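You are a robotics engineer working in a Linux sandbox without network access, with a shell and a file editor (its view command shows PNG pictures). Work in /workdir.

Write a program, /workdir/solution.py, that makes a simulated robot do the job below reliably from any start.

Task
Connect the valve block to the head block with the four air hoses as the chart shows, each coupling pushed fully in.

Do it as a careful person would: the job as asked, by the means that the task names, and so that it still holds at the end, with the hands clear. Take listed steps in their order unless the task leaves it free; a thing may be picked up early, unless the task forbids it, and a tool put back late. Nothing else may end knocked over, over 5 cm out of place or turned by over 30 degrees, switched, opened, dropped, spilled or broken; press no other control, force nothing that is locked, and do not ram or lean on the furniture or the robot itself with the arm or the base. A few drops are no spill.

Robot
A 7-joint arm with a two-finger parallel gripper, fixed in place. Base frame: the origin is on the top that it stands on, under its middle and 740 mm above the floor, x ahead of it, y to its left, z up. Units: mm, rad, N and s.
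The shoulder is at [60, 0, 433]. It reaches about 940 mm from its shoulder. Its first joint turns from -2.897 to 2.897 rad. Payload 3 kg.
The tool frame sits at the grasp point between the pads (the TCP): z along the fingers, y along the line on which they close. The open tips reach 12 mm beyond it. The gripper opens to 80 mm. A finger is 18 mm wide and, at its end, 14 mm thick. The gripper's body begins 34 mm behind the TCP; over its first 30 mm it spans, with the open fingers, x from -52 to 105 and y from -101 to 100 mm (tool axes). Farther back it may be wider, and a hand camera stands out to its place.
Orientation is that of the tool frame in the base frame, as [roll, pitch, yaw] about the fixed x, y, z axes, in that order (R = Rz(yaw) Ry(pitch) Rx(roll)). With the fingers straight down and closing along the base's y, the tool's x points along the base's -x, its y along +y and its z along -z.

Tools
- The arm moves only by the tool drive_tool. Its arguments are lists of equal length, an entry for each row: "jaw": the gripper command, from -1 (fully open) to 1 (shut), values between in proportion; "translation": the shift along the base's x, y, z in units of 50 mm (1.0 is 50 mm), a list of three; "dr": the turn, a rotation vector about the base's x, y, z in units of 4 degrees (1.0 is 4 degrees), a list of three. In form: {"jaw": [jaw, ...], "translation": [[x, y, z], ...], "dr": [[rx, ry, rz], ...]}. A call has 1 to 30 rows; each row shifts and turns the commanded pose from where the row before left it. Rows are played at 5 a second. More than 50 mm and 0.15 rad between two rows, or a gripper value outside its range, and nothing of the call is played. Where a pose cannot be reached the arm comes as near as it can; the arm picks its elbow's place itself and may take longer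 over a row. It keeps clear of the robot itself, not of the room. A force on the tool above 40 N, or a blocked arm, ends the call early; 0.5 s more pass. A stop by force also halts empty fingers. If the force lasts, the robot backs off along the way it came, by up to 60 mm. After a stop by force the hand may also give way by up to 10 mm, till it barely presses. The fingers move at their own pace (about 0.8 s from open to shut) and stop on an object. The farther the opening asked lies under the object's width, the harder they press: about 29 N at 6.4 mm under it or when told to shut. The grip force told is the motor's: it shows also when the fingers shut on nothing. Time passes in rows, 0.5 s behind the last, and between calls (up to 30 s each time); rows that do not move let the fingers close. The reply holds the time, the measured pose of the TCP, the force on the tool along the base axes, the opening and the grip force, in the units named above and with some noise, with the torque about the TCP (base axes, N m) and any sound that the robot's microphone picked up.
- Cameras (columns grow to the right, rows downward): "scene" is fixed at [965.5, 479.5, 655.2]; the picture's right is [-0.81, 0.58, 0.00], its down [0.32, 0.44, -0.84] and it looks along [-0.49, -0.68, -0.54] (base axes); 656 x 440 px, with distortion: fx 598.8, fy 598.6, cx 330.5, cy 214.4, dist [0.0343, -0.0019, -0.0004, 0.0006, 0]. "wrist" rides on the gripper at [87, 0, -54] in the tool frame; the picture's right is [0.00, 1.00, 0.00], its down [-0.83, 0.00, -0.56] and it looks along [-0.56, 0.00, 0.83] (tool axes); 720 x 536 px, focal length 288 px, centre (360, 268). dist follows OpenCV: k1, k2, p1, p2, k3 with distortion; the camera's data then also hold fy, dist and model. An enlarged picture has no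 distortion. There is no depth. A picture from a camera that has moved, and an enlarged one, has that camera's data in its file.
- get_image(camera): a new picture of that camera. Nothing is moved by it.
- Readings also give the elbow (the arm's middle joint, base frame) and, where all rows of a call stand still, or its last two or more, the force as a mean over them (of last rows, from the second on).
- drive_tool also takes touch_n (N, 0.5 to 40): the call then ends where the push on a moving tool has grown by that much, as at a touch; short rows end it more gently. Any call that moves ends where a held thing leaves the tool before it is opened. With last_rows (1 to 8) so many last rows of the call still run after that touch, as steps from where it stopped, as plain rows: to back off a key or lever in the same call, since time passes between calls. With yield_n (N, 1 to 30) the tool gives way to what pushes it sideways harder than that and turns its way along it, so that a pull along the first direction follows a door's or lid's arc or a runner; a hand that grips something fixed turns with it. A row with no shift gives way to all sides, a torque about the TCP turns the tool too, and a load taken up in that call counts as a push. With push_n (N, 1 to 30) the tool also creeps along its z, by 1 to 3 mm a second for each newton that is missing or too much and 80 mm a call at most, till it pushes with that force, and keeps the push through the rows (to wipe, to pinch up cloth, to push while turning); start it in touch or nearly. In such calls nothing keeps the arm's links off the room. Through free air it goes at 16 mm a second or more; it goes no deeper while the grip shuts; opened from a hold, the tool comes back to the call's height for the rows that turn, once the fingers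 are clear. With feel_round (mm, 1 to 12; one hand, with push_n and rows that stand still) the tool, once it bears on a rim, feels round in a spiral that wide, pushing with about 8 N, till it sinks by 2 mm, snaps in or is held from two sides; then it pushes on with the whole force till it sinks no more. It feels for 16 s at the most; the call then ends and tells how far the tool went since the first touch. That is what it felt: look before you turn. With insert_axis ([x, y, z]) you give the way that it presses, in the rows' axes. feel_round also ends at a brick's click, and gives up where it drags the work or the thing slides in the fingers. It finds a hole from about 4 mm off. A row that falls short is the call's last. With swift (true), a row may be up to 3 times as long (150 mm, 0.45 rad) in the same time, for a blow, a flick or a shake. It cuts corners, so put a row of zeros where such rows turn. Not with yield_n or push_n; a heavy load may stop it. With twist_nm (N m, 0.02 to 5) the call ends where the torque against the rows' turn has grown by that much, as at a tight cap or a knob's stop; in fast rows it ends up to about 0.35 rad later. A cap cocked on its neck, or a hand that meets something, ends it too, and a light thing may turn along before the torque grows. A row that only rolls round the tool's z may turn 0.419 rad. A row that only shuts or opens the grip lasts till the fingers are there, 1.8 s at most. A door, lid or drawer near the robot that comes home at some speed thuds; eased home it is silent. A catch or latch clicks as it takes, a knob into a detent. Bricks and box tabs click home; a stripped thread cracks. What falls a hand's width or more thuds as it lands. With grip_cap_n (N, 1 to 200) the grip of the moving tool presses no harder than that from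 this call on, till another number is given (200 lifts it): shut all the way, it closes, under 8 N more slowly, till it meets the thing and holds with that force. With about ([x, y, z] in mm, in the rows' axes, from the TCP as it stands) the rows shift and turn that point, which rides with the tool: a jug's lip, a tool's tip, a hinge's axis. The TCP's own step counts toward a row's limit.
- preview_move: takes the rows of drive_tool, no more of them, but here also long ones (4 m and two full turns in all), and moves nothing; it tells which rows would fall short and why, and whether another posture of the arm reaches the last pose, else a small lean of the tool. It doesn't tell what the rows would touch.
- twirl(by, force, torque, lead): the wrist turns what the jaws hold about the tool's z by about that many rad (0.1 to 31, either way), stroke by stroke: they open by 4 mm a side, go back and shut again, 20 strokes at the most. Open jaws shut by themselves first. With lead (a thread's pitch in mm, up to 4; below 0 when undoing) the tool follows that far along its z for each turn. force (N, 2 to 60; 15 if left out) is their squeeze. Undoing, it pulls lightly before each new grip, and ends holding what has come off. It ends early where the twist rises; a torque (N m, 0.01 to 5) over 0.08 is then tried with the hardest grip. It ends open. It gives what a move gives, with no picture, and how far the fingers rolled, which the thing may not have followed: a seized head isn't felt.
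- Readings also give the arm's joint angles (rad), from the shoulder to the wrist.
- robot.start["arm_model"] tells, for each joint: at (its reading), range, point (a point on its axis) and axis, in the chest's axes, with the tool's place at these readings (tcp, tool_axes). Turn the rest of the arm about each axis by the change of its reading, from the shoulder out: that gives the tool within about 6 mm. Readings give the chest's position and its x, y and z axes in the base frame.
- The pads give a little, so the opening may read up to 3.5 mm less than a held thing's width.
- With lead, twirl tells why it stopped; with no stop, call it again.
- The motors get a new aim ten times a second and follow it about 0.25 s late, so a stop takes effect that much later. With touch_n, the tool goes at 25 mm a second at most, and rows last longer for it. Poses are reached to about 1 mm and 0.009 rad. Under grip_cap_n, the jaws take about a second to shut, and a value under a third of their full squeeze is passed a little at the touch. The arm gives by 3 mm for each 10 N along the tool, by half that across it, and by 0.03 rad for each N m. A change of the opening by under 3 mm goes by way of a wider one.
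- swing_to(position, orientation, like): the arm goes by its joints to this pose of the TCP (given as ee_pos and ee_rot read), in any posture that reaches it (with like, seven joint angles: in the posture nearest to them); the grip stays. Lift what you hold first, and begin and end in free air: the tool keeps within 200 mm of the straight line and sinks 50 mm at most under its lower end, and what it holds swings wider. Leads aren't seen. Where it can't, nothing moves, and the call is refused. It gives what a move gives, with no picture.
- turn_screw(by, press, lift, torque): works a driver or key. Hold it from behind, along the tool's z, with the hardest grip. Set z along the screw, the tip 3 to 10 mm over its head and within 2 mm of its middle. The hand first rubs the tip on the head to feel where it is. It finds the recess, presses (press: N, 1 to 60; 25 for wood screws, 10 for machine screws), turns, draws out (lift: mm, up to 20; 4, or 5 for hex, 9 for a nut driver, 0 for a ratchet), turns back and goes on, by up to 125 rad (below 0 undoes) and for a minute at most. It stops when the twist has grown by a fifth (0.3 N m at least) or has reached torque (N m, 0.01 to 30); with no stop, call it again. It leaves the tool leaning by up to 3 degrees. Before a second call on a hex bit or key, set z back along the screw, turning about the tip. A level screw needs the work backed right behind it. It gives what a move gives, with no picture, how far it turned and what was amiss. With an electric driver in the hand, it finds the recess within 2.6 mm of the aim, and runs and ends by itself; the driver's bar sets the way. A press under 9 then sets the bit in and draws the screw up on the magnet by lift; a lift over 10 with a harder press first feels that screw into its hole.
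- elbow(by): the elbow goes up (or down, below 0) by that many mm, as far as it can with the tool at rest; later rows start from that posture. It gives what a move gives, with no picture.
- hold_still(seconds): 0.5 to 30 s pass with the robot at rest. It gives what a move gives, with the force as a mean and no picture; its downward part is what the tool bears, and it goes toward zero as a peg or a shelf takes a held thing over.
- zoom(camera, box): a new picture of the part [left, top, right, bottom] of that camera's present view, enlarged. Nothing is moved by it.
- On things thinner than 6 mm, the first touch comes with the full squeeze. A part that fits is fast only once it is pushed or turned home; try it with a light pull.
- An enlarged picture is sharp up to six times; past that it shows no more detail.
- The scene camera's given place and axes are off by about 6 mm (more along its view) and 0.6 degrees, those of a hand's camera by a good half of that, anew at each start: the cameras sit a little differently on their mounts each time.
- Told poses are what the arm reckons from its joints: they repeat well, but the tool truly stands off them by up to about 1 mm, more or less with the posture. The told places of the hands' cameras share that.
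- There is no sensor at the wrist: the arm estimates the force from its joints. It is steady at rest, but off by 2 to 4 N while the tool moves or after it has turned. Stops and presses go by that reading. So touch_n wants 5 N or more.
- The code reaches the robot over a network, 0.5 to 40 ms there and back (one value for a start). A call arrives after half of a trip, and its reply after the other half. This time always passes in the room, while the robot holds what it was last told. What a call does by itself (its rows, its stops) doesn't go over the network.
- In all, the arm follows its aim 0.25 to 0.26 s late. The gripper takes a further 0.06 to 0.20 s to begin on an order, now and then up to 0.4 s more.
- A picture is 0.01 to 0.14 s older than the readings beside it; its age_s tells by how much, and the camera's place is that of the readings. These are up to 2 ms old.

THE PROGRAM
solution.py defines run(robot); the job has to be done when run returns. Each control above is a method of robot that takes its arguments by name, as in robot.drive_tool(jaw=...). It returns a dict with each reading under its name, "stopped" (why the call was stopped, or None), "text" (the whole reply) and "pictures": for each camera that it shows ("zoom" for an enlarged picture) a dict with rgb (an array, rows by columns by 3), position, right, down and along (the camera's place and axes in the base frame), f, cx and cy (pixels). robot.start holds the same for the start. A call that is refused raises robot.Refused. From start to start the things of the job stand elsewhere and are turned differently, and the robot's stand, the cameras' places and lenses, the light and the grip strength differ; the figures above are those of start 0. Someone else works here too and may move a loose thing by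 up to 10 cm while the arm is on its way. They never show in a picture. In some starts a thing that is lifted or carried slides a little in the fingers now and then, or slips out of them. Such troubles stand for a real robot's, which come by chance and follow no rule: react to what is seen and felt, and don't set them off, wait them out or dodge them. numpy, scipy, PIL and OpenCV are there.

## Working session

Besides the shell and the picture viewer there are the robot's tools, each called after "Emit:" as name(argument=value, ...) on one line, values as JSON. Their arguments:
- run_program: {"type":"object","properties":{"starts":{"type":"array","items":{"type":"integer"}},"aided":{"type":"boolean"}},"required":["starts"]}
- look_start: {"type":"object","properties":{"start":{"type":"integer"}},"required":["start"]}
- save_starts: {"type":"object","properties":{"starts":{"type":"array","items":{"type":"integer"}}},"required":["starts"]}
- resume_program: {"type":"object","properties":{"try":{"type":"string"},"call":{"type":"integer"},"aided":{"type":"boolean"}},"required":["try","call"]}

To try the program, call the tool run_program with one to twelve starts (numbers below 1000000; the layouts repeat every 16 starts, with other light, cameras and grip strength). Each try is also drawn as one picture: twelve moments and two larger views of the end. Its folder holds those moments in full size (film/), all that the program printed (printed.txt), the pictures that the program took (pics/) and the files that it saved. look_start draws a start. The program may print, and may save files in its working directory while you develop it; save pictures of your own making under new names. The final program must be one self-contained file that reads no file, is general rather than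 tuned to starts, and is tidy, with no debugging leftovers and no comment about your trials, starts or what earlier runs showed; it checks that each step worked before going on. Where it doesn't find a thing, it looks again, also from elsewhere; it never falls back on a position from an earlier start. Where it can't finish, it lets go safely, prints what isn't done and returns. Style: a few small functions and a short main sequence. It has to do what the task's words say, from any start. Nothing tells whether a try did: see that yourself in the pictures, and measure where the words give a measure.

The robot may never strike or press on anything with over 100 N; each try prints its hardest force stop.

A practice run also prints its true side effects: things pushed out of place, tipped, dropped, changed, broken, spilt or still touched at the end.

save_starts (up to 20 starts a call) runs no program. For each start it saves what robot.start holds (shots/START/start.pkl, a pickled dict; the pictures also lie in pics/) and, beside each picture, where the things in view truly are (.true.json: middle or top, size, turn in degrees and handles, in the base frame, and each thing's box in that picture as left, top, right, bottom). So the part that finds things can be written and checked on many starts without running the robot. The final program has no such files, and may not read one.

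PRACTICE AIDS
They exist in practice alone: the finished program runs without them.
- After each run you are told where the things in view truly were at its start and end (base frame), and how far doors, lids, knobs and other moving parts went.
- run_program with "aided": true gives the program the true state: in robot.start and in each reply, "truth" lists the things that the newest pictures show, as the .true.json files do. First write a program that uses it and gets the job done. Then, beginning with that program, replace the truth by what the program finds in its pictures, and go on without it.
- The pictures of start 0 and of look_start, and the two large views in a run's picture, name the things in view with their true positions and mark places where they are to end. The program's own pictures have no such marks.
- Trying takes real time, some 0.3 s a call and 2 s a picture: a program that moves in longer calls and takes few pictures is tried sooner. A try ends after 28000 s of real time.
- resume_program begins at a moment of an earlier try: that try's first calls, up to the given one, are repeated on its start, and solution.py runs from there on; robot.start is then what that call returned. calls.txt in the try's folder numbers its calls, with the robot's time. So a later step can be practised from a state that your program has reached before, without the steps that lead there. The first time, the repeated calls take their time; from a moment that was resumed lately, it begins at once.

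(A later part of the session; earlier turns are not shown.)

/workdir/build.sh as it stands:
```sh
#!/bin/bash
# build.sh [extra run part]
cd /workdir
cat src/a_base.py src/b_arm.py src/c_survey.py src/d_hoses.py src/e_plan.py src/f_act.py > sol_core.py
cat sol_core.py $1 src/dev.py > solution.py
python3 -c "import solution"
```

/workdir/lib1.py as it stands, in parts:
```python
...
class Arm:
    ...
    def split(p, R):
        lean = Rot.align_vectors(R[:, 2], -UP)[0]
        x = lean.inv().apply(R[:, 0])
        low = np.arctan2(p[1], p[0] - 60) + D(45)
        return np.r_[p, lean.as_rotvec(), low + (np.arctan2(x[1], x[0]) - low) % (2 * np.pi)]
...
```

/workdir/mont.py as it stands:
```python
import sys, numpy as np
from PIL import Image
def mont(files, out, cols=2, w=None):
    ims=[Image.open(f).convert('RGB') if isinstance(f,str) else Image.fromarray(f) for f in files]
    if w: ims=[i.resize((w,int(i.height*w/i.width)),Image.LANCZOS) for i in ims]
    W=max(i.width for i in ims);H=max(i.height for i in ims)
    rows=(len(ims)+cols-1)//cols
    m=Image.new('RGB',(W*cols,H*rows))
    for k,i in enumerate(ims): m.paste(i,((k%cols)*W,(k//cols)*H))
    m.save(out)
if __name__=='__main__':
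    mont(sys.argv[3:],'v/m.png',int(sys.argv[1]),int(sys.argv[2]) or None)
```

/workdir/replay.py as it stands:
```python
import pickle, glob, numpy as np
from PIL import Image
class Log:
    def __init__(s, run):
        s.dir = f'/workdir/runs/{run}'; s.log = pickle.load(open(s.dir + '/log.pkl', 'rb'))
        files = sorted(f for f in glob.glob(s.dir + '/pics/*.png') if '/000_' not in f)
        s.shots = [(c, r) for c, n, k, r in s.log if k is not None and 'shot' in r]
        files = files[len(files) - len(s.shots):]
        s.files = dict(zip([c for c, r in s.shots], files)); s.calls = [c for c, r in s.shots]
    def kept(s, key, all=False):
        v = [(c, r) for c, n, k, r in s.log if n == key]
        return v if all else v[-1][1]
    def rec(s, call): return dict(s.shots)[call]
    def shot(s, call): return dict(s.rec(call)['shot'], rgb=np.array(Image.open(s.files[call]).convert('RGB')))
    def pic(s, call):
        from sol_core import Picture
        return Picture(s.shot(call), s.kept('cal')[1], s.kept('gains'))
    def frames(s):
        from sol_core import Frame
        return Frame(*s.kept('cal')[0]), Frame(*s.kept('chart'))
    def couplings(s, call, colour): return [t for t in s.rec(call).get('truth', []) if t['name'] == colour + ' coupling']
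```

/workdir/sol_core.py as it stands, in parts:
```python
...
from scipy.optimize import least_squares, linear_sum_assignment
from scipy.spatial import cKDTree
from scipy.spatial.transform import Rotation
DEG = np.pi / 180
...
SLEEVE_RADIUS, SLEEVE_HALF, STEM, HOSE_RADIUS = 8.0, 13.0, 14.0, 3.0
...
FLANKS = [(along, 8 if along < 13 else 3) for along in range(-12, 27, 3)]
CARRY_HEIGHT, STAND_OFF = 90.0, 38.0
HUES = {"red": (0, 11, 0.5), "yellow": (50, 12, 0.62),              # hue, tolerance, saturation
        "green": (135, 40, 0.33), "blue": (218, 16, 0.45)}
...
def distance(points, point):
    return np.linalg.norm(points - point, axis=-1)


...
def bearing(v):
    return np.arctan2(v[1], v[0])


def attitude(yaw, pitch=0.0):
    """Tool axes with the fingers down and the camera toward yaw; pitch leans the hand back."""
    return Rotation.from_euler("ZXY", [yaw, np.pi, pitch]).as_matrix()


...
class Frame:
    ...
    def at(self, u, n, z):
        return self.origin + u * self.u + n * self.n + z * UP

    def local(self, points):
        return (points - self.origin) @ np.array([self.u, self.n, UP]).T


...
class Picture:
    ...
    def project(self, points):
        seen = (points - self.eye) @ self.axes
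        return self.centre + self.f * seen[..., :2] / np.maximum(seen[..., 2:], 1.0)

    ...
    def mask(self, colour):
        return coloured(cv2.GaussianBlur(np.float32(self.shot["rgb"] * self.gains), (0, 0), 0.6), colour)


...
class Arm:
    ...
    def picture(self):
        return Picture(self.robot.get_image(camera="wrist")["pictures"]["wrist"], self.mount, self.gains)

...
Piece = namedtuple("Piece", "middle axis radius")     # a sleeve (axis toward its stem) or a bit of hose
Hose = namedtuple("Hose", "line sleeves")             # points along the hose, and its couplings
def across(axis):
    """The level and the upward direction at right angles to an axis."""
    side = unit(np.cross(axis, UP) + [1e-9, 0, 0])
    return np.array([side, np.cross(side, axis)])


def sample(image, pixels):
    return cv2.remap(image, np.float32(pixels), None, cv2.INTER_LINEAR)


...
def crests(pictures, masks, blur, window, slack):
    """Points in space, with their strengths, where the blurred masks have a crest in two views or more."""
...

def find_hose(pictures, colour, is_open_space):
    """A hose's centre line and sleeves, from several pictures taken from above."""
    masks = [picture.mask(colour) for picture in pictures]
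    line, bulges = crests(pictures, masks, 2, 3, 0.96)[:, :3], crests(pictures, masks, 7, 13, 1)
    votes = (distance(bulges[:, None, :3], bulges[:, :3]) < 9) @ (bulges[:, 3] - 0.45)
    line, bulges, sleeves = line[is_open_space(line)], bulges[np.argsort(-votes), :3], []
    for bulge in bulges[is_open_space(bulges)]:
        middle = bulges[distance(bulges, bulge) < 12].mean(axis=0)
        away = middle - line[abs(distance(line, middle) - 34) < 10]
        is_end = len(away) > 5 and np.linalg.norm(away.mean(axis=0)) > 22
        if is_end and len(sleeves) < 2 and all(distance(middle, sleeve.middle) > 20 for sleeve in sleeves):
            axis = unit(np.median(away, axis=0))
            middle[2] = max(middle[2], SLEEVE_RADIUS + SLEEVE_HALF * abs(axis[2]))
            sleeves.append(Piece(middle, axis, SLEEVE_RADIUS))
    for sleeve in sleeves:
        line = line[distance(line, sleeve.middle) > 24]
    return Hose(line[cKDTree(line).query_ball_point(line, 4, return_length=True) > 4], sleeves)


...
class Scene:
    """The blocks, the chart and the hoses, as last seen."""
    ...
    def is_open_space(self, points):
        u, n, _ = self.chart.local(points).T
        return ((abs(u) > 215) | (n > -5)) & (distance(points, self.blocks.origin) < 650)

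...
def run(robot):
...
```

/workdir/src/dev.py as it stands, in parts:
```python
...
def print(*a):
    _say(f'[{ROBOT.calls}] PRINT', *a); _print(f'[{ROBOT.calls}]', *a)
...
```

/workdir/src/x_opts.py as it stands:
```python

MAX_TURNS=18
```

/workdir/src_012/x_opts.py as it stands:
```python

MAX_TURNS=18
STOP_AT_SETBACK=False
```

```bash
cd /workdir && cat runs/015_start13/dev.txt; cp $(ls runs/015_start13/pics/*.png | tail -1) v/m.png
```

```text
[15] fit_ports: [379.9 -87.3] -0.12 [ 0.6 -2.5  3.9] [-0.14  0.36 -0.12]
   [20 drive_tool] stopped in row 26: touch
touch 36 0 [338.5  48.7  26.6] model low 0.3 [ 0.1 -1.   7.9]
   [23 drive_tool] stopped in row 18: touch
touch 44 0 [338.2  49.4  40.5] model low 0.7 [ 0.5 -3.9  2.5]
   [26 drive_tool] stopped in row 17: touch
touch 44 -12 [338.8  47.8  42.1] model low -0.2 [ 0.  -2.5  2.6]
   [31 drive_tool] stopped in row 17: touch
touch 44 12 [338.8  48.8  42.1] model low -0.4 [ 1.1 -2.7  0. ]
lean 0 off -63 -63 -63 -63 -63 -67 -70 17/0.017 14/0.035 -69 -63
lean 0 up -66 -70 -71 -71/0.017 -71/0.017 -72/0.017
lean 20 off -35 -35 -35 -35 -35 -35 -35 -36 -38 -35 -33
lean 20 up -38 -35 -38 -40 -47 -47
lean 36 off 7 7 3 -4 -8 -11 -14 -15 -15 -12 7
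lean 36 up -8 -14 -18 -21 -22 -21
lean 40 off 16 16 9 2 -3 -5 -7 -10 -10 -7 13
lean 40 up -3 -7 -11 -14 -17 -14
lean 44 off >20 >20 14 7 3 0 -1 -4 -4 -1 >20
lean 44 up 3 -1 -5 -7 -10 -7
pitch -20 6 -1 -7
pitch -10 2 -5 -8
pitch -5 -1 -7 -10
pitch 5 -5 -8 -11
yaw -20 -3 -7 -10
yaw -10 -3 -7 -8
yaw -5 -4 -7 -10
yaw 5 -3 -7 -10
yaw 10 0 -7 -10
   [147 drive_tool] REACH: row 11 (row 11: the arm would meet the robot's body; short by 4.0 mm and 0.0 rad)
[13.83144104 15.22230221  9.40790322]
```

View /workdir/v/m.png

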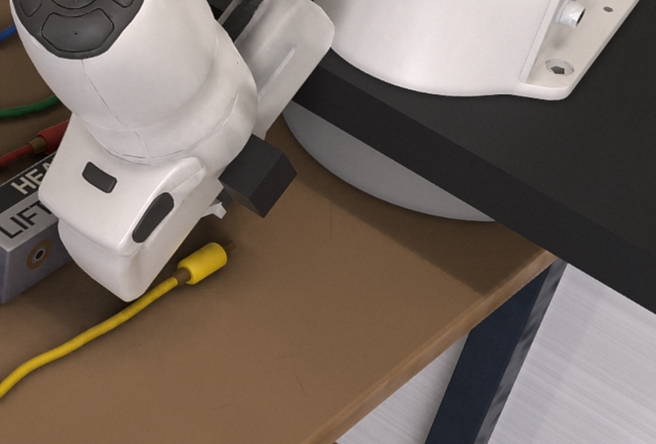

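```bash
cd /workdir && cat > ed.py <<'EOF'
def sub(path, old, new):
    s=open(path).read(); assert s.count(old)==1,(path,old,s.count(old)); open(path,'w').write(s.replace(old,new))
def between(path,a,b,new):
    s=open(path).read(); i=s.index(a); j=s.index(b,i) if b else len(s); open(path,'w').write(s[:i]+new+s[j:])
A,B,C,D,E,F,DEV=['/workdir/src/'+n for n in('a_base.py','b_arm.py','c_survey.py','d_hoses.py','e_plan.py','f_act.py','dev.py')]
EOF
python3 - <<'EOF'
from ed import *
sub(A,"from scipy.spatial import cKDTree","from scipy.sparse.csgraph import minimum_spanning_tree\nfrom scipy.spatial import cKDTree")
between(D,'def find_hose',None,'''def orient_sleeve(pictures, masks, middle):
    """How much the pictures look like a coupling at this place, and the coupling."""
    axes = np.array([attitude(yaw * DEG, pitch * DEG)[:, 0] for yaw in range(0, 360, 3) for pitch in range(-60, 45, 4)])
    along, aside, weights = np.transpose(MARKS)
    points = middle + along[:, None] * axes[:, None] + aside[:, None] * across(axes)[0][:, None]
    seen = [sample(cv2.GaussianBlur(np.float32(mask), (0, 0), 1.2), p.project(points)) for p, mask in zip(pictures, masks)]
    scores = np.sort(np.array(seen) @ weights, axis=0)[1:].mean(axis=0) / weights.clip(0).sum() - 0.15 * abs(axes[:, 2])
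    axis = axes[scores.argmax()]
    lowest = SLEEVE_RADIUS + SLEEVE_HALF * abs(axis[2])
    return scores.max(), Piece(np.r_[middle[:2], max(middle[2], lowest)], axis, SLEEVE_RADIUS)


def bridged(points):
    """A hose's points, thinned and smoothed, with its hidden stretches filled in."""
    tree, cells = cKDTree(points), np.unique(np.round(points / 4), axis=0) * 4
    line = np.reshape([points[near].mean(axis=0) for near in tree.query_ball_point(cells, 5) if len(near) > 4], (-1, 3))
    links = minimum_spanning_tree(distance(line[:, None], line)).tocoo()
    return np.vstack([line] + [np.linspace(line[a], line[b], int(gap / 2))
                               for a, b, gap in zip(links.row, links.col, links.data) if 6 < gap < 70])


def find_hose(pictures, colour, is_open_space):
    """A hose's centre line and sleeves, from several pictures taken from above."""
    masks = [picture.mask(colour) for picture in pictures]
    line, bulges = crests(pictures, masks, 2, 3, 0.96)[:, :3], crests(pictures, masks, 7, 13, 1)
    votes = (distance(bulges[:, None, :3], bulges[:, :3]) < 9) @ (bulges[:, 3] - 0.45)
    line, bulges, middles = line[is_open_space(line)], bulges[np.argsort(-votes), :3], []
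    for bulge in bulges[is_open_space(bulges)]:
        if all(distance(bulge, middle) > 20 for middle in middles):
            middles.append(bulges[distance(bulges, bulge) < 12].mean(axis=0))
    rated = sorted((orient_sleeve(pictures, masks, middle) for middle in middles[:6]), key=lambda pair: -pair[0])
    global RATED
    RATED = rated
    sleeves = [sleeve for score, sleeve in rated[:2] if score > 0.3]
    for sleeve in sleeves:
        line = line[distance(line, sleeve.middle) > 24]
    return Hose(bridged(line), sleeves)

''')
sub(A,"CARRY_HEIGHT, STAND_OFF","""MARKS = ([(along, aside, 1) for along in (-10, 0, 10) for aside in (-5, 5)]     # places that show the colour
         + [(along, 0, 2) for along in (-30, -35, -40)]
         + [(along, aside, -1) for along in (-20, 20) for aside in (-6, 0, 6)])  # places that do not
CARRY_HEIGHT, STAND_OFF""")
EOF
./build.sh src/x_opts.py; cat > t_over.py <<'EOF'
import sys,time
from multiprocessing import Pool
import sol_core
from sol_core import *
from replay import Log
cv2.setNumThreads(1)
def one(run):
    L=Log(run); b,ch=L.frames(); out=[]; E=[]; FS=[]
    for c,_ in L.kept('scene',True):
        ks=[x for x in L.calls if x<=c][-4:]; pics=[L.pic(k) for k in ks]; sc=Scene(b,ch)
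        for col in HUES:
            T=[]
            for k in ks:
                for t in L.couplings(k,col):
                    if all(distance(np.array(t['centre']),o['centre'])>12 for o in T): T.append(t)
            H=find_hose(pics,col,sc.is_open_space)
            for q,s in sol_core.RATED:
                t=min(T,key=lambda t:distance(s.middle,t['centre'])); e=s.middle+s.axis-t['centre']; took=any(s is x for x in H.sleeves)
                if np.linalg.norm(e)<8:
                    dy=(bearing(s.axis)/DEG-t['yaw'])%180-90 if abs(t['tilt']-90)<3 else 0; dp=np.arcsin(s.axis[2])/DEG-t['tilt']+90
                    E.append([*e,dy,dp,q])
                    if abs(dy)>12 or abs(dp)>16 or not took: out.append(f"{run[2:]}:{c} {col[0]} {b.local(s.middle).round()} q{q:.2f} dy {dy:.0f} dp {dp:.0f} {took}")
                else:
                    FS.append(q)
                    if took: out.append(f"{run[2:]}:{c} {col[0]} FALSE {b.local(s.middle).round()} q{q:.2f} off {e.round()}")
            for t in T:
                if all(distance(s.middle,t['centre'])>10 for q,s in sol_core.RATED): out.append(f"{run[2:]}:{c} {col[0]} MISSED {b.local(np.array(t['centre'])).round()}")
    return out,E,FS
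if __name__=='__main__':
    R=Pool(2).map(one,sys.argv[1:],1); O=sum((r[0] for r in R),[]); print(len(O)); print('\n'.join(' '.join(o.split()) for o in O[:45])); E=np.array(sum((r[1] for r in R),[]))
    print(len(E),E.mean(0).round(2),E.std(0).round(2),np.percentile(E[:,5],[0,1,5,20]).round(2),'false',np.sort(sum((r[2] for r in R),[]))[-8:].round(2))
EOF
time OMP_NUM_THREADS=1 python3 t_over.py 012_start11 012_start2 013_start4 013_start8 012_start0 012_start7
```

```text
52
2_start11:193 y FALSE [-191. 84. 24.] q0.49 off [ 1. 47. -2.]
2_start11:193 y MISSED [96. 36. 26.]
2_start11:224 y FALSE [-185. 103. 24.] q0.44 off [ 7. 65. -2.]
2_start11:224 y MISSED [96. 36. 26.]
2_start11:254 y FALSE [-177. 122. 18.] q0.43 off [15. 85. -8.]
2_start11:254 y MISSED [96. 36. 26.]
2_start11:273 y FALSE [-191. 78. 26.] q0.59 off [ 1. 43. -0.]
2_start11:273 y MISSED [96. 36. 26.]
2_start11:351 y FALSE [-188. 38. 33.] q0.88 off [5. 0. 7.]
2_start11:351 y FALSE [-190. 78. 26.] q0.62 off [ 2. 43. 0.]
2_start11:351 y [94. 37. 26.] q0.49 dy -0 dp -2 False
2_start11:506 y FALSE [-186. 38. 34.] q0.87 off [5. 0. 8.]
2_start11:506 g MISSED [ 94. 127. 8.]
2_start11:517 g MISSED [ 94. 127. 8.]
2_start2:121 y [156. 76. 17.] q0.73 dy 0 dp 17 True
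2_start2:199 y [157. 73. 16.] q0.78 dy 0 dp 23 True
2_start2:219 y FALSE [-190. 78. 27.] q0.69 off [ 2. 43. 1.]
2_start2:219 y MISSED [199. 71. 11.]
2_start2:235 y [205. 71. 15.] q0.61 dy 0 dp 18 True
2_start2:507 r [193. 32. 26.] q0.26 dy 4 dp -1 False
2_start2:507 b FALSE [178. 34. 8.] q0.48 off [226. -4. -19.]
2_start2:507 b FALSE [118. 90. 8.] q0.45 off [164. 52. -19.]
2_start2:507 b MISSED [203. 87. 351.]
2_start2:507 b MISSED [-47. 36. 27.]
2_start2:507 b MISSED [-41. 35. 350.]
2_start2:507 b MISSED [ 50. -66. 345.]
2_start2:507 b MISSED [154. -47. 352.]
3_start4:354 y FALSE [-187. 38. 33.] q0.85 off [4. 2. 8.]
3_start4:354 y FALSE [-191. 79. 26.] q0.73 off [-0. 46. -0.]
3_start4:354 y [95. 35. 22.] q0.62 dy -0 dp 0 False
3_start4:417 y FALSE [-190. 82. 26.] q0.66 off [ 1. 49. 0.]
3_start4:417 y [96. 34. 22.] q0.62 dy -0 dp 0 False
3_start4:436 y FALSE [-188. 38. 33.] q0.86 off [3. 2. 7.]
3_start8:229 y FALSE [-187. 37. 32.] q0.82 off [6. 2. 6.]
3_start8:347 r MISSED [191. 33. 26.]
3_start8:347 b MISSED [238. 71. 12.]
2_start0:100 y FALSE [-185. 82. 24.] q0.67 off [ 7. 48. -2.]
2_start0:100 y [95. 39. 25.] q0.63 dy 6 dp 16 False
2_start0:119 y FALSE [-187. 81. 21.] q0.66 off [ 5. 47. -5.]
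2_start0:119 y [95. 37. 24.] q0.65 dy 6 dp 0 False
2_start0:169 y FALSE [-187. 84. 23.] q0.61 off [ 3. 49. -3.]
2_start0:169 y [96. 40. 24.] q0.53 dy 11 dp 12 False
2_start0:200 y FALSE [-188. 80. 25.] q0.72 off [ 4. 46. -1.]
2_start0:200 y [95. 37. 26.] q0.70 dy 5 dp 0 False
2_start0:232 y FALSE [-187. 81. 25.] q0.69 off [ 5. 47. -1.]
773 [0.28 0.94 1.01 0.1  1.45 0.87] [1.64 1.42 1.45 1.81 2.91 0.09] [0.26 0.61 0.67 0.8 ] false [0.72 0.73 0.82 0.85 0.86 0.86 0.87 0.88]
real	0m51.054s
user	1m30.566s
sys	0m1.954s
```

```bash
cd /workdir && python3 - <<'EOF'
from ed import *
sub(A,"[(along, aside, -1) for along in (-20, 20) for aside in (-6, 0, 6)])","[(-20, 0, -3), (20, 0, -3), (26, 0, -2), (0, -13, -1), (0, 13, -1)])")
s=open(D).read().replace('0.45','0.4'); open(D,'w').write(s)
sub(D,"middles[:6]","middles[:8]")
sub(D,"middles.append(bulges[distance(bulges, bulge) < 12].mean(axis=0))","middles.append(np.median(bulges[distance(bulges, bulge) < 12], axis=0))")
EOF
./build.sh src/x_opts.py; sed -i 's/np.linalg.norm(e)<8/np.linalg.norm(e)<11/; s/>10 for q,s/>12 for q,s/' t_over.py; time OMP_NUM_THREADS=1 python3 t_over.py 012_start11 012_start2 013_start4 013_start8 012_start0 012_start7 013_start6 012_start5
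```

```text
92
2_start11:114 y FALSE [-191. 79. 26.] q0.68 off [ 1. 44. -0.]
2_start11:114 y [95. 35. 28.] q0.62 dy -0 dp 1 False
2_start11:193 y FALSE [-190. 80. 26.] q0.65 off [ 2. 45. 0.]
2_start11:193 y MISSED [96. 36. 26.]
2_start11:224 y FALSE [-185. 103. 24.] q0.38 off [ 8. 67. -2.]
2_start11:224 y MISSED [96. 36. 26.]
2_start11:254 y FALSE [-190. 77. 27.] q0.66 off [ 2. 42. 1.]
2_start11:254 y MISSED [96. 36. 26.]
2_start11:273 y FALSE [-191. 78. 26.] q0.65 off [ 1. 43. -0.]
2_start11:273 y MISSED [96. 36. 26.]
2_start11:351 y FALSE [-190. 78. 26.] q0.69 off [ 2. 43. 0.]
2_start11:351 y [95. 37. 25.] q0.48 dy -0 dp -2 False
2_start11:506 y FALSE [-188. 80. 26.] q0.66 off [ 3. 45. 0.]
2_start11:506 y [94. 33. 27.] q0.61 dy -0 dp -2 False
2_start11:506 g MISSED [ 94. 127. 8.]
2_start11:517 g MISSED [ 94. 127. 8.]
2_start2:168 y [157. 72. 16.] q0.63 dy 0 dp 19 True
2_start2:199 y FALSE [-191. 80. 26.] q0.70 off [ 1. 45. -0.]
2_start2:199 y [157. 73. 16.] q0.67 dy 0 dp 3 False
2_start2:219 y FALSE [-190. 78. 27.] q0.70 off [ 2. 43. 1.]
2_start2:219 y [205. 71. 15.] q0.62 dy 0 dp 18 False
2_start2:235 y FALSE [-190. 79. 26.] q0.69 off [ 2. 44. 0.]
2_start2:235 y [205. 70. 16.] q0.63 dy 0 dp 18 False
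2_start2:507 b FALSE [ 65. 152. 105.] q0.53 off [112. 117. 78.]
2_start2:507 b MISSED [203. 87. 351.]
2_start2:507 b MISSED [-41. 35. 350.]
2_start2:507 b MISSED [ 50. -66. 345.]
2_start2:507 b MISSED [154. -47. 352.]
3_start4:187 g FALSE [-76. 66. 46.] q0.61 off [20. 33. 20.]
3_start4:187 g [-96. 41. 26.] q0.60 dy 6 dp 20 False
3_start4:324 y FALSE [-194. 73. 24.] q0.60 off [-3. 40. -2.]
3_start4:324 y [93. 38. 26.] q0.55 dy -0 dp 0 False
3_start4:354 y FALSE [-191. 79. 26.] q0.75 off [-0. 46. -0.]
3_start4:354 y [94. 36. 24.] q0.61 dy -0 dp 0 False
3_start8:251 y FALSE [-189. 77. 24.] q0.74 off [ 4. 44. -2.]
3_start8:251 y [95. 34. 27.] q0.69 dy -0 dp 0 False
3_start8:347 r FALSE [-139. 93. 21.] q0.35 off [ 5. 58. -5.]
3_start8:347 r MISSED [191. 33. 26.]
3_start8:347 y FALSE [-190. 76. 24.] q0.68 off [ 3. 43. -2.]
3_start8:347 y [95. 38. 26.] q0.67 dy -0 dp 0 False
3_start8:408 y FALSE [-191. 79. 22.] q0.67 off [ 2. 46. -3.]
3_start8:408 y [95. 39. 27.] q0.58 dy -0 dp 8 False
3_start8:438 y FALSE [-190. 77. 24.] q0.73 off [ 3. 44. -2.]
3_start8:438 y [95. 34. 27.] q0.71 dy -0 dp 0 False
3_start8:467 y FALSE [-191. 79. 21.] q0.67 off [ 2. 45. -5.]
1028 [0.37 0.77 1.08 0.11 1.47 0.86] [1.63 1.49 1.5  2.43 3.64 0.1 ] [0.35 0.53 0.65 0.8 ] false [0.71 0.71 0.71 0.72 0.73 0.73 0.74 0.75]
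real	1m22.936s
user	2m32.827s
sys	0m2.646s
```

```bash
cd /workdir && cat > t_mask.py <<'EOF'
import sys
from sol_core import *
from replay import Log
from mont import mont
ims=[]
for a in sys.argv[1:]:
    run,call,col,u,n,z=a.split(':'); L=Log(run); b=L.frames()[0]
    for k in [x for x in L.calls if x<=int(call)][-4:]:
        p=L.pic(k); c=p.project(b.at(float(u),float(n),float(z))); M=np.array([[3,0,150-3*c[0]],[0,3,120-3*c[1]]])
        im=cv2.warpAffine(np.uint8((p.shot['rgb']*p.gains).clip(0,255)),M,(300,240)); m=cv2.warpAffine(p.mask(col),M,(300,240),flags=0)
        cv2.drawContours(im,cv2.findContours(m,cv2.RETR_LIST,cv2.CHAIN_APPROX_NONE)[0],-1,(255,255,255),1); ims.append(im)
mont(ims,'v/m.png',4,300)
EOF
python3 t_mask.py 013_start4:354:yellow:-190:79:26 012_start11:506:green:94:127:8 013_start8:347:red:191:33:26
```

```text
(no output)
```

View /workdir/v/m.png

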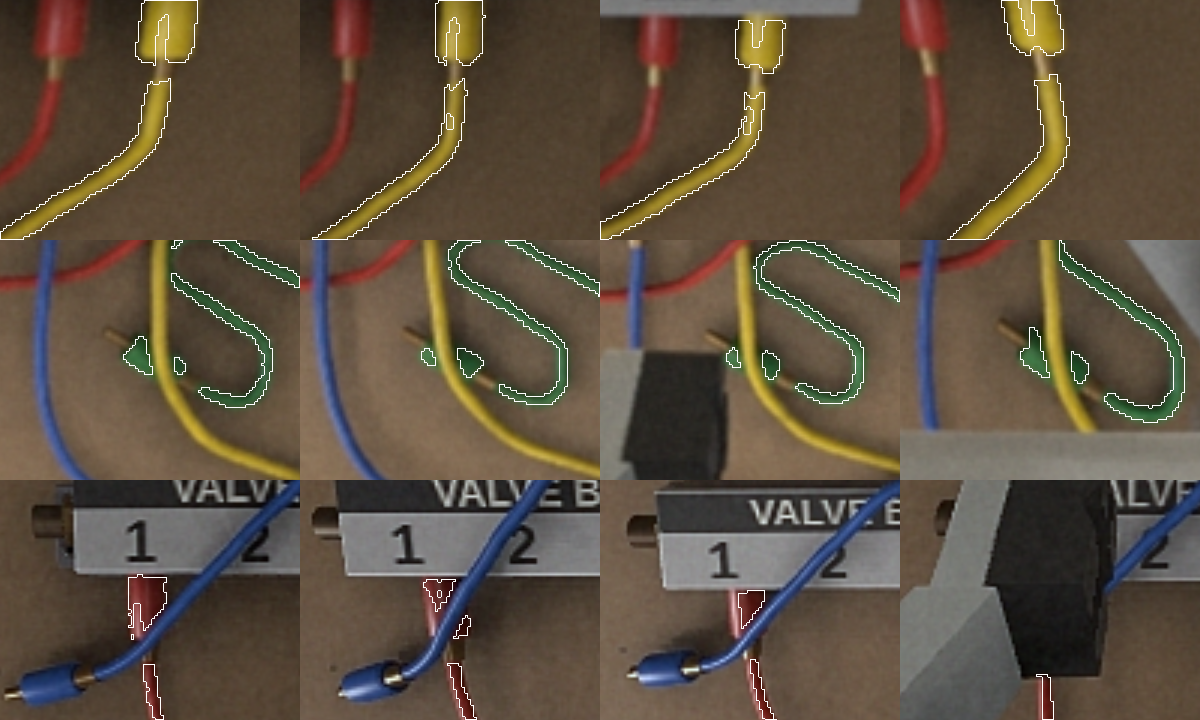

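```bash
cd /workdir && ls && cat build.sh && cat src/x_opts.py && cat src/dev.py && cat src/a_base.py src/b_arm.py
```

```text
build.sh
calls.py
dv.sh
ed.py
fitset.pkl
flips.py
geo.py
ins.py
kin.py
lib0.py
lib1.py
mkset.py
mont.py
pics
replay.py
runs
scn.py
shots
snaps.py
sol_core.py
solution.py
src
src_012
start0
t_blocks.py
t_blocks2.py
t_cal.py
t_cal2.py
t_crop.py
t_fit.py
t_fit2.py
t_fit3.py
t_hand.py
t_hoses.py
t_mask.py
t_over.py
t_plan.py
t_plan2.py
t_zoom.py
top.py
v
#!/bin/bash
# build.sh [extra run part]
cd /workdir
cat src/a_base.py src/b_arm.py src/c_survey.py src/d_hoses.py src/e_plan.py src/f_act.py > sol_core.py
cat sol_core.py $1 src/dev.py > solution.py
python3 -c "import solution"

MAX_TURNS=18


# ---- development wrapper
import pickle as _pickle, time as _time
_LOG = []
def _say(*a):
    with open('dev.txt', 'a') as f: _print(*a, file=f)
_print = print
def print(*a):
    _say(f'[{ROBOT.calls}] PRINT', *a); _print(f'[{ROBOT.calls}]', *a)
def _wrap_robot(robot):
    class R:
        start, Refused = robot.start, robot.Refused
        calls = 0
        truth = robot.start.get('truth')
        def __getattr__(s, name):
            def f(**kw):
                r = getattr(robot, name)(**kw); R.calls += 1
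                if r.get('pictures'):
                    R.truth = r.get('truth')
                    for p in r['pictures'].values(): p['call'] = R.calls
                rec = {k: v for k, v in r.items() if k != 'pictures'}
                if r.get('pictures'): rec['shot'] = {k: v for k, v in list(r['pictures'].values())[0].items() if k != 'rgb'}
                _LOG.append((R.calls, name, kw, rec))
                extra = [x for x in r['text'].split('\n') if not x.startswith(('time', 'ee_', 'force', 'wrist_t', 'grip_', 'joint', 'elbow:', 'chest', 'mean force', 'taken', 'every row', 'stops so far')) and 'times; it has' not in x]
                if extra and name not in ('preview_move', 'elbow'): _say(f'   [{R.calls} {name}]', '; '.join(extra).replace('; the commanded pose now lies on the row\'s line, as far along as the tool got', '').replace('; the commanded pose is now the measured one', '').replace('the tool went since the first touch', 'went').replace('; stopped in row 3: it sank and bears again, or is held from two sides', ' sank').replace('the force on the tool changed by as much as was asked', 'touch').replace('out of reach, approached as far as the arm can', 'REACH')[:170])
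                return r
            return f
    return R()
_run = run
def run(robot):
    global ROBOT
    ROBOT = _wrap_robot(robot)
    try:
        _run(ROBOT)
    finally:
        _pickle.dump(_LOG, open('log.pkl', 'wb'))
def _trace(name, fmt):
    f = globals()[name]
    def g(*a, **k):
        r = f(*a, **k); s = fmt(r, *a, **k)
        if s: _say(f'[{ROBOT.calls}] {name}:', s)
        return r
    globals()[name] = g
def _fr(f): return f'{f.origin[:2].round(1)} {f.angle / DEG:.2f}'
def _keep(key, val): _LOG.append((ROBOT.calls, key, None, val)); return ''
_trace('match_chart', lambda r, *a: _keep('chart', (*r[1].origin[:2], r[1].angle)) + _keep('gains', a[0].gains))
_B = []
_trace('fit_ports', lambda r, *a: _B.insert(0, r[0]) or f'{_fr(r[0])} {r[1][:3].round(1)} {(r[1][3:] / DEG).round(2)}' + _keep('cal', ((*r[0].origin[:2], r[0].angle), r[1])))

def _pc(b, s): return '%d,%d,%d' % tuple(b.local(s.middle).round()) + f' h{(bearing(s.axis) - b.angle) / DEG % 360:.0f} p{np.arcsin(s.axis[2]) / DEG:.0f}'
def _held(h): return f'{h.middle[::2].round(1)} {np.arctan2(h.axis[2], h.axis[0]) / DEG:.1f}'
def _truth_held(arm, colour):
    if not ROBOT.truth: return ''
    p, R = arm.pose()
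    t = min((t for t in ROBOT.truth if t['name'] == colour + ' coupling'), key=lambda t: distance(p, t['centre']))
    return f" truth {((t['centre'] - p) @ R).round(1)} tilt {t['tilt']}"
_trace('look_over', lambda r, arm, sc, *a: ' | '.join(c[0] + ' ' + ', '.join(_pc(sc.blocks, s) for s in sc.loose_sleeves(c)) for c in sc.hoses) + f' chart {sc.blocks.local(sc.chart.origin)[:2].round()}' + _keep('scene', 0))
_trace('least_lean', lambda r, arm, b, port, *a: r and f'{port} {r / DEG:.0f}')
_trace('grasp_for_port', lambda r, arm, sc, c, s, port, lean: f'{c} {port} ' + (f'{_held(r.held)} open {r.opening}' if r else 'none'))
_trace('clearing_move', lambda r, arm, sc, *a: f'{sc.blocks.local(r[0].pose[0]).round()} by {sc.blocks.local(r[1] + sc.blocks.origin).round()}')
_trace('measure_hold', lambda r, arm, c, h: _held(r) + f' q{LAST:.2f}' + _truth_held(arm, c) + _keep('hold', (c, tuple(h), tuple(r), arm.pose())))

def _truth_err(s, colour):
    if not ROBOT.truth: return ''
    t = min((t for t in ROBOT.truth if t['name'] == colour + ' coupling'), key=lambda t: distance(s.middle, t['centre']))
    return f" err {(s.middle + s.axis - t['centre']).round(1)} {(bearing(s.axis) / DEG - t['yaw']) % 180 - 90:.0f} tilt {t['tilt']}"
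_trace('look_closely', lambda r, arm, c, s: _pc(_B[0], r) + f' q{LAST:.2f}' + _truth_err(r, c))
_trace('push_home', lambda r, *a: '' if r else 'FAILED')
"""Connect the valve block to the head block with four air hoses, as the chart shows.

The hand camera finds the blocks and the chart, reads the chart and locates the
couplings. Each coupling is picked up by its sleeve, measured in the fingers, pushed
into its port and tried with a light pull. Lengths are in mm, in the base frame.
"""
from collections import namedtuple
from contextlib import suppress
from functools import lru_cache
from itertools import product

import cv2
import numpy as np
from scipy.optimize import least_squares, linear_sum_assignment
from scipy.sparse.csgraph import minimum_spanning_tree
from scipy.spatial import cKDTree
from scipy.spatial.transform import Rotation

DEG = np.pi / 180
UP = np.array([0.0, 0.0, 1.0])
SHOULDER = np.array([60.0, 0.0, 0.0])

BLOCK_TOP, BLOCK_FACE, PORT_HEIGHT = 46.0, 22.0, 26.0
PORTS = (192.0, 144.0, 96.0, 48.0, -48.0, -96.0, -144.0, -192.0)   # along the row of blocks
CHART_SLOPE, CHART_ROWS = 62 * DEG, (201.5, 149.0, 96.5, 44.0)
CHART_NAMES = ((-163.5, 24.5), (133.0, 54.0))                       # middle, half width
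SLEEVE_RADIUS, SLEEVE_HALF, STEM, HOSE_RADIUS = 8.0, 13.0, 14.0, 3.0
RIMS = ((-25, 4, -90, -5), (-15, 6, -90, -45), (-13, 8, -45, 0),    # place along a coupling, radius,
        (13, 8, 0, 90), (27, 3, 0, 90))                             # slopes of the faces that meet there
FLANKS = [(along, 8 if along < 13 else 3) for along in range(-12, 27, 3)]
MARKS = ([(along, aside, 1) for along in (-10, 0, 10) for aside in (-5, 5)]     # places that show the colour
         + [(along, 0, 2) for along in (-30, -35, -40)]
         + [(-20, 0, -3), (20, 0, -3), (26, 0, -2), (0, -13, -1), (0, 13, -1)])  # places that do not
CARRY_HEIGHT, STAND_OFF = 90.0, 38.0
HUES = {"red": (0, 11, 0.5), "yellow": (50, 12, 0.62),              # hue, tolerance, saturation
        "green": (135, 40, 0.33), "blue": (218, 16, 0.45)}


class Setback(Exception):
    """A step did not work out."""


# ---------------------------------------------------------------- geometry

def unit(v):
    return v / np.linalg.norm(v, axis=-1, keepdims=True)


def distance(points, point):
    return np.linalg.norm(points - point, axis=-1)


def heading(angle):
    return np.array([np.cos(angle), np.sin(angle), 0.0])


def bearing(v):
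    return np.arctan2(v[1], v[0])


def attitude(yaw, pitch=0.0):
    """Tool axes with the fingers down and the camera toward yaw; pitch leans the hand back."""
    return Rotation.from_euler("ZXY", [yaw, np.pi, pitch]).as_matrix()


def raster(half_width, half_height, step):
    return np.meshgrid(*[np.arange(-round(h / step), round(h / step) + 1) * step
                         for h in (half_width, half_height)])


class Frame:
    """Where a thing stands on the table: u runs along it, n out of its front."""

    def __init__(self, x, y, angle):
        self.origin, self.angle = np.array([x, y, 0.0]), angle
        self.u, self.n = heading(angle), heading(angle + 90 * DEG)

    def at(self, u, n, z):
        return self.origin + u * self.u + n * self.n + z * UP

    def local(self, points):
        return (points - self.origin) @ np.array([self.u, self.n, UP]).T


def port_place(blocks, port):
    return blocks.at(PORTS[port], BLOCK_FACE, PORT_HEIGHT)


def seat(blocks, port):
    """Where the middle of a sleeve is when its coupling is fully in the port."""
    return port_place(blocks, port) + SLEEVE_HALF * blocks.n


def chart_face(chart, right, up):
    """A point on the chart's leaning face, and the face's right and down directions."""
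    rise = np.sin(CHART_SLOPE) * UP - np.cos(CHART_SLOPE) * chart.n
    return chart.origin - right * chart.u + up * rise, -chart.u, -rise


class Picture:
    """A picture of the hand camera, corrected for the camera's mount and colour cast."""

    def __init__(self, shot, mount, gains):
        told = np.array([shot["right"], shot["down"], shot["along"]]).T
        self.shot, self.f, self.centre = shot, shot["f"], np.array([shot["cx"], shot["cy"]])
        self.eye = shot["position"] + told @ mount[:3]
        self.axes = told @ Rotation.from_rotvec(mount[3:]).as_matrix()
        self.gains = gains

    def project(self, points):
        seen = (points - self.eye) @ self.axes
        return self.centre + self.f * seen[..., :2] / np.maximum(seen[..., 2:], 1.0)

    def rays(self, pixels):
        return unit(((pixels - self.centre) / self.f) @ self.axes[:, :2].T + self.axes[:, 2])

    def pixel_size(self, point):
        return (point - self.eye) @ self.axes[:, 2] / self.f

    def flat(self, middle, right, down, half_width, half_height, step):
        """The head-on view of a rectangle in space."""
        x, y = raster(half_width, half_height, step)
        where = self.project(middle + x[..., None] * right + y[..., None] * down)
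        view = cv2.remap(self.shot["rgb"], np.float32(where), None, cv2.INTER_LINEAR)
        return np.float32(view * self.gains)

    def mask(self, colour):
        return coloured(cv2.GaussianBlur(np.float32(self.shot["rgb"] * self.gains), (0, 0), 0.6), colour)


def coloured(rgb, colour):
    hue, tolerance, saturation = HUES[colour]
    h, s, v = cv2.split(cv2.cvtColor(rgb, cv2.COLOR_RGB2HSV))
    return np.uint8((abs((h - hue + 180) % 360 - 180) < tolerance) & (s > saturation) & (s * v > 14))


# ---------------------------------------------------------------- the arm

def unwound(position, axes):
    """A pose as position, lean and yaw, with the yaw inside the range of the wrist."""
    lean = Rotation.align_vectors(axes[:, 2], -UP)[0]
    lowest = bearing(position - SHOULDER) + 55 * DEG
    yaw = lowest + (bearing(lean.inv().apply(axes[:, 0])) - lowest) % (2 * np.pi)
    return np.r_[position, lean.as_rotvec(), yaw]


def turns_of(way):
    return Rotation.from_rotvec(way[:, 3:6]) * Rotation.from_rotvec(way[:, 6:] * UP)


def outward(position):
    """The position, moved away from the robot if the upright hand needs that."""
    radial = (position - SHOULDER) * [1, 1, 0]
    return position + unit(radial) * max(0, 300 - np.linalg.norm(radial))


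def backed(pose, by):
    """The pose drawn back along the fingers."""
    return pose[0] - by * pose[1][:, 2], pose[1]


def rows_along(poses, step, turn):
    """The rows of drive_tool that lead through these poses."""
    rows = []
    for start, end in zip(poses, poses[1:]):
        a, b = unwound(*start), unwound(*end)
        count = int(max(np.linalg.norm((b - a)[:3]) / step, np.linalg.norm((b - a)[3:]) / turn)) + 1
        way = np.linspace(a, b, count + 1)
        turns = turns_of(way)
        rows += list(np.c_[np.diff(way[:, :3], axis=0) / 50,
                           (turns[1:] * turns[:-1].inv()).as_rotvec() / (4 * DEG)])
    return np.array(rows)


class Arm:
    """The robot with its commanded pose, its last readings and its camera's corrections."""

    def __init__(self, robot):
        self.robot, self.reply, self.opening = robot, robot.start, 80.0
        self.aim = self.pose()
        self.mount, self.gains = np.zeros(6), np.ones(3)
        self.home = self.aim

    def pose(self):
        return np.array(self.reply["ee_pos"]), Rotation.from_euler("xyz", self.reply["ee_rot"]).as_matrix()

    def force(self):
        return np.array(self.reply.get("mean force", self.reply["force"]))

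    def arguments(self, rows):
        return dict(jaw=[1 - self.opening / 40] * len(rows),
                    translation=rows[:, :3].tolist(), dr=rows[:, 3:].tolist())

    def reaches(self, *poses):
        rows = rows_along([self.aim, *poses], 150, 0.6)
        return "fall short" not in self.robot.preview_move(**self.arguments(rows[:30]))["text"]

    def move(self, *poses, step=40.0, rest=0, **options):
        """Go through the poses; False if the arm was stopped or fell short."""
        rows = np.vstack([rows_along([self.aim, *poses], step, 0.13), np.zeros((rest, 6))])
        for first in range(0, len(rows), 30):
            self.reply = self.robot.drive_tool(**self.arguments(rows[first:first + 30]), **options)
            if self.reply["stopped"] or "out of reach" in self.reply["text"]:
                self.aim = self.pose()
                return False
        self.aim = poses[-1]
        return True

    def settle(self, pose, step):
        """Go to a pose in free air and take out what the arm misses it by."""
        for _ in range(3):
            self.go(pose, step=step, rest=1)
            self.aim = self.pose()
            if distance(self.aim[0], pose[0]) < 0.7:
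                break

    def go(self, *poses, **options):
        if not self.move(*poses, **options):
            raise Setback(self.reply["stopped"] or "a pose is out of reach")

    def travel(self, *poses, **options):
        """Go to the first pose in a bow that keeps off the robot, then through the others."""
        start, end = unwound(*self.aim), unwound(*poses[0])
        halfway = (start + end) / 2
        halfway[2] = max(start[2], end[2])
        self.go((outward(halfway[:3]), turns_of(halfway[None])[0].as_matrix() @ attitude(0)), *poses, **options)

    def shift(self, by, **options):
        return self.move((self.aim[0] + by, self.aim[1]), **options)

    def grip(self, opening):
        self.opening = opening
        self.move(self.aim)
        return self.reply["grip_width"]

    def untwist(self, pose):
        """If the shoulder or the wrist has rolled over, swing to this pose in the plain posture."""
        joints, outward_angle = self.reply["joint angles"], bearing(pose[0] - SHOULDER)
        if abs(joints[2]) > 0.4 or abs(joints[4]) > 1.6:
            plain = [outward_angle, 0.3, 0, 2.1, 0, 1, np.pi + outward_angle - unwound(*pose)[6]]
            with suppress(self.robot.Refused):
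                self.reply = self.robot.swing_to(position=pose[0].tolist(), like=list(map(float, plain)),
                                                 orientation=Rotation.from_matrix(pose[1]).as_euler("xyz").tolist())
                self.aim = self.pose()

    def picture(self):
        return Picture(self.robot.get_image(camera="wrist")["pictures"]["wrist"], self.mount, self.gains)

    def close_up(self, point):
        """An enlarged picture of the hand camera round a point."""
        position, axes = self.pose()
        at_home = self.home[0] + self.home[1] @ axes.T @ (point - position)
        first = Picture(self.robot.start["pictures"]["wrist"], self.mount, self.gains)
        half = np.array([108, 80])
        middle = np.clip(first.project(at_home), half, 2 * first.centre - half)
        box = np.r_[middle - half, middle + half].astype(int).tolist()
        return Picture(self.robot.zoom(camera="wrist", box=box)["pictures"]["zoom"], self.mount, self.gains)
```

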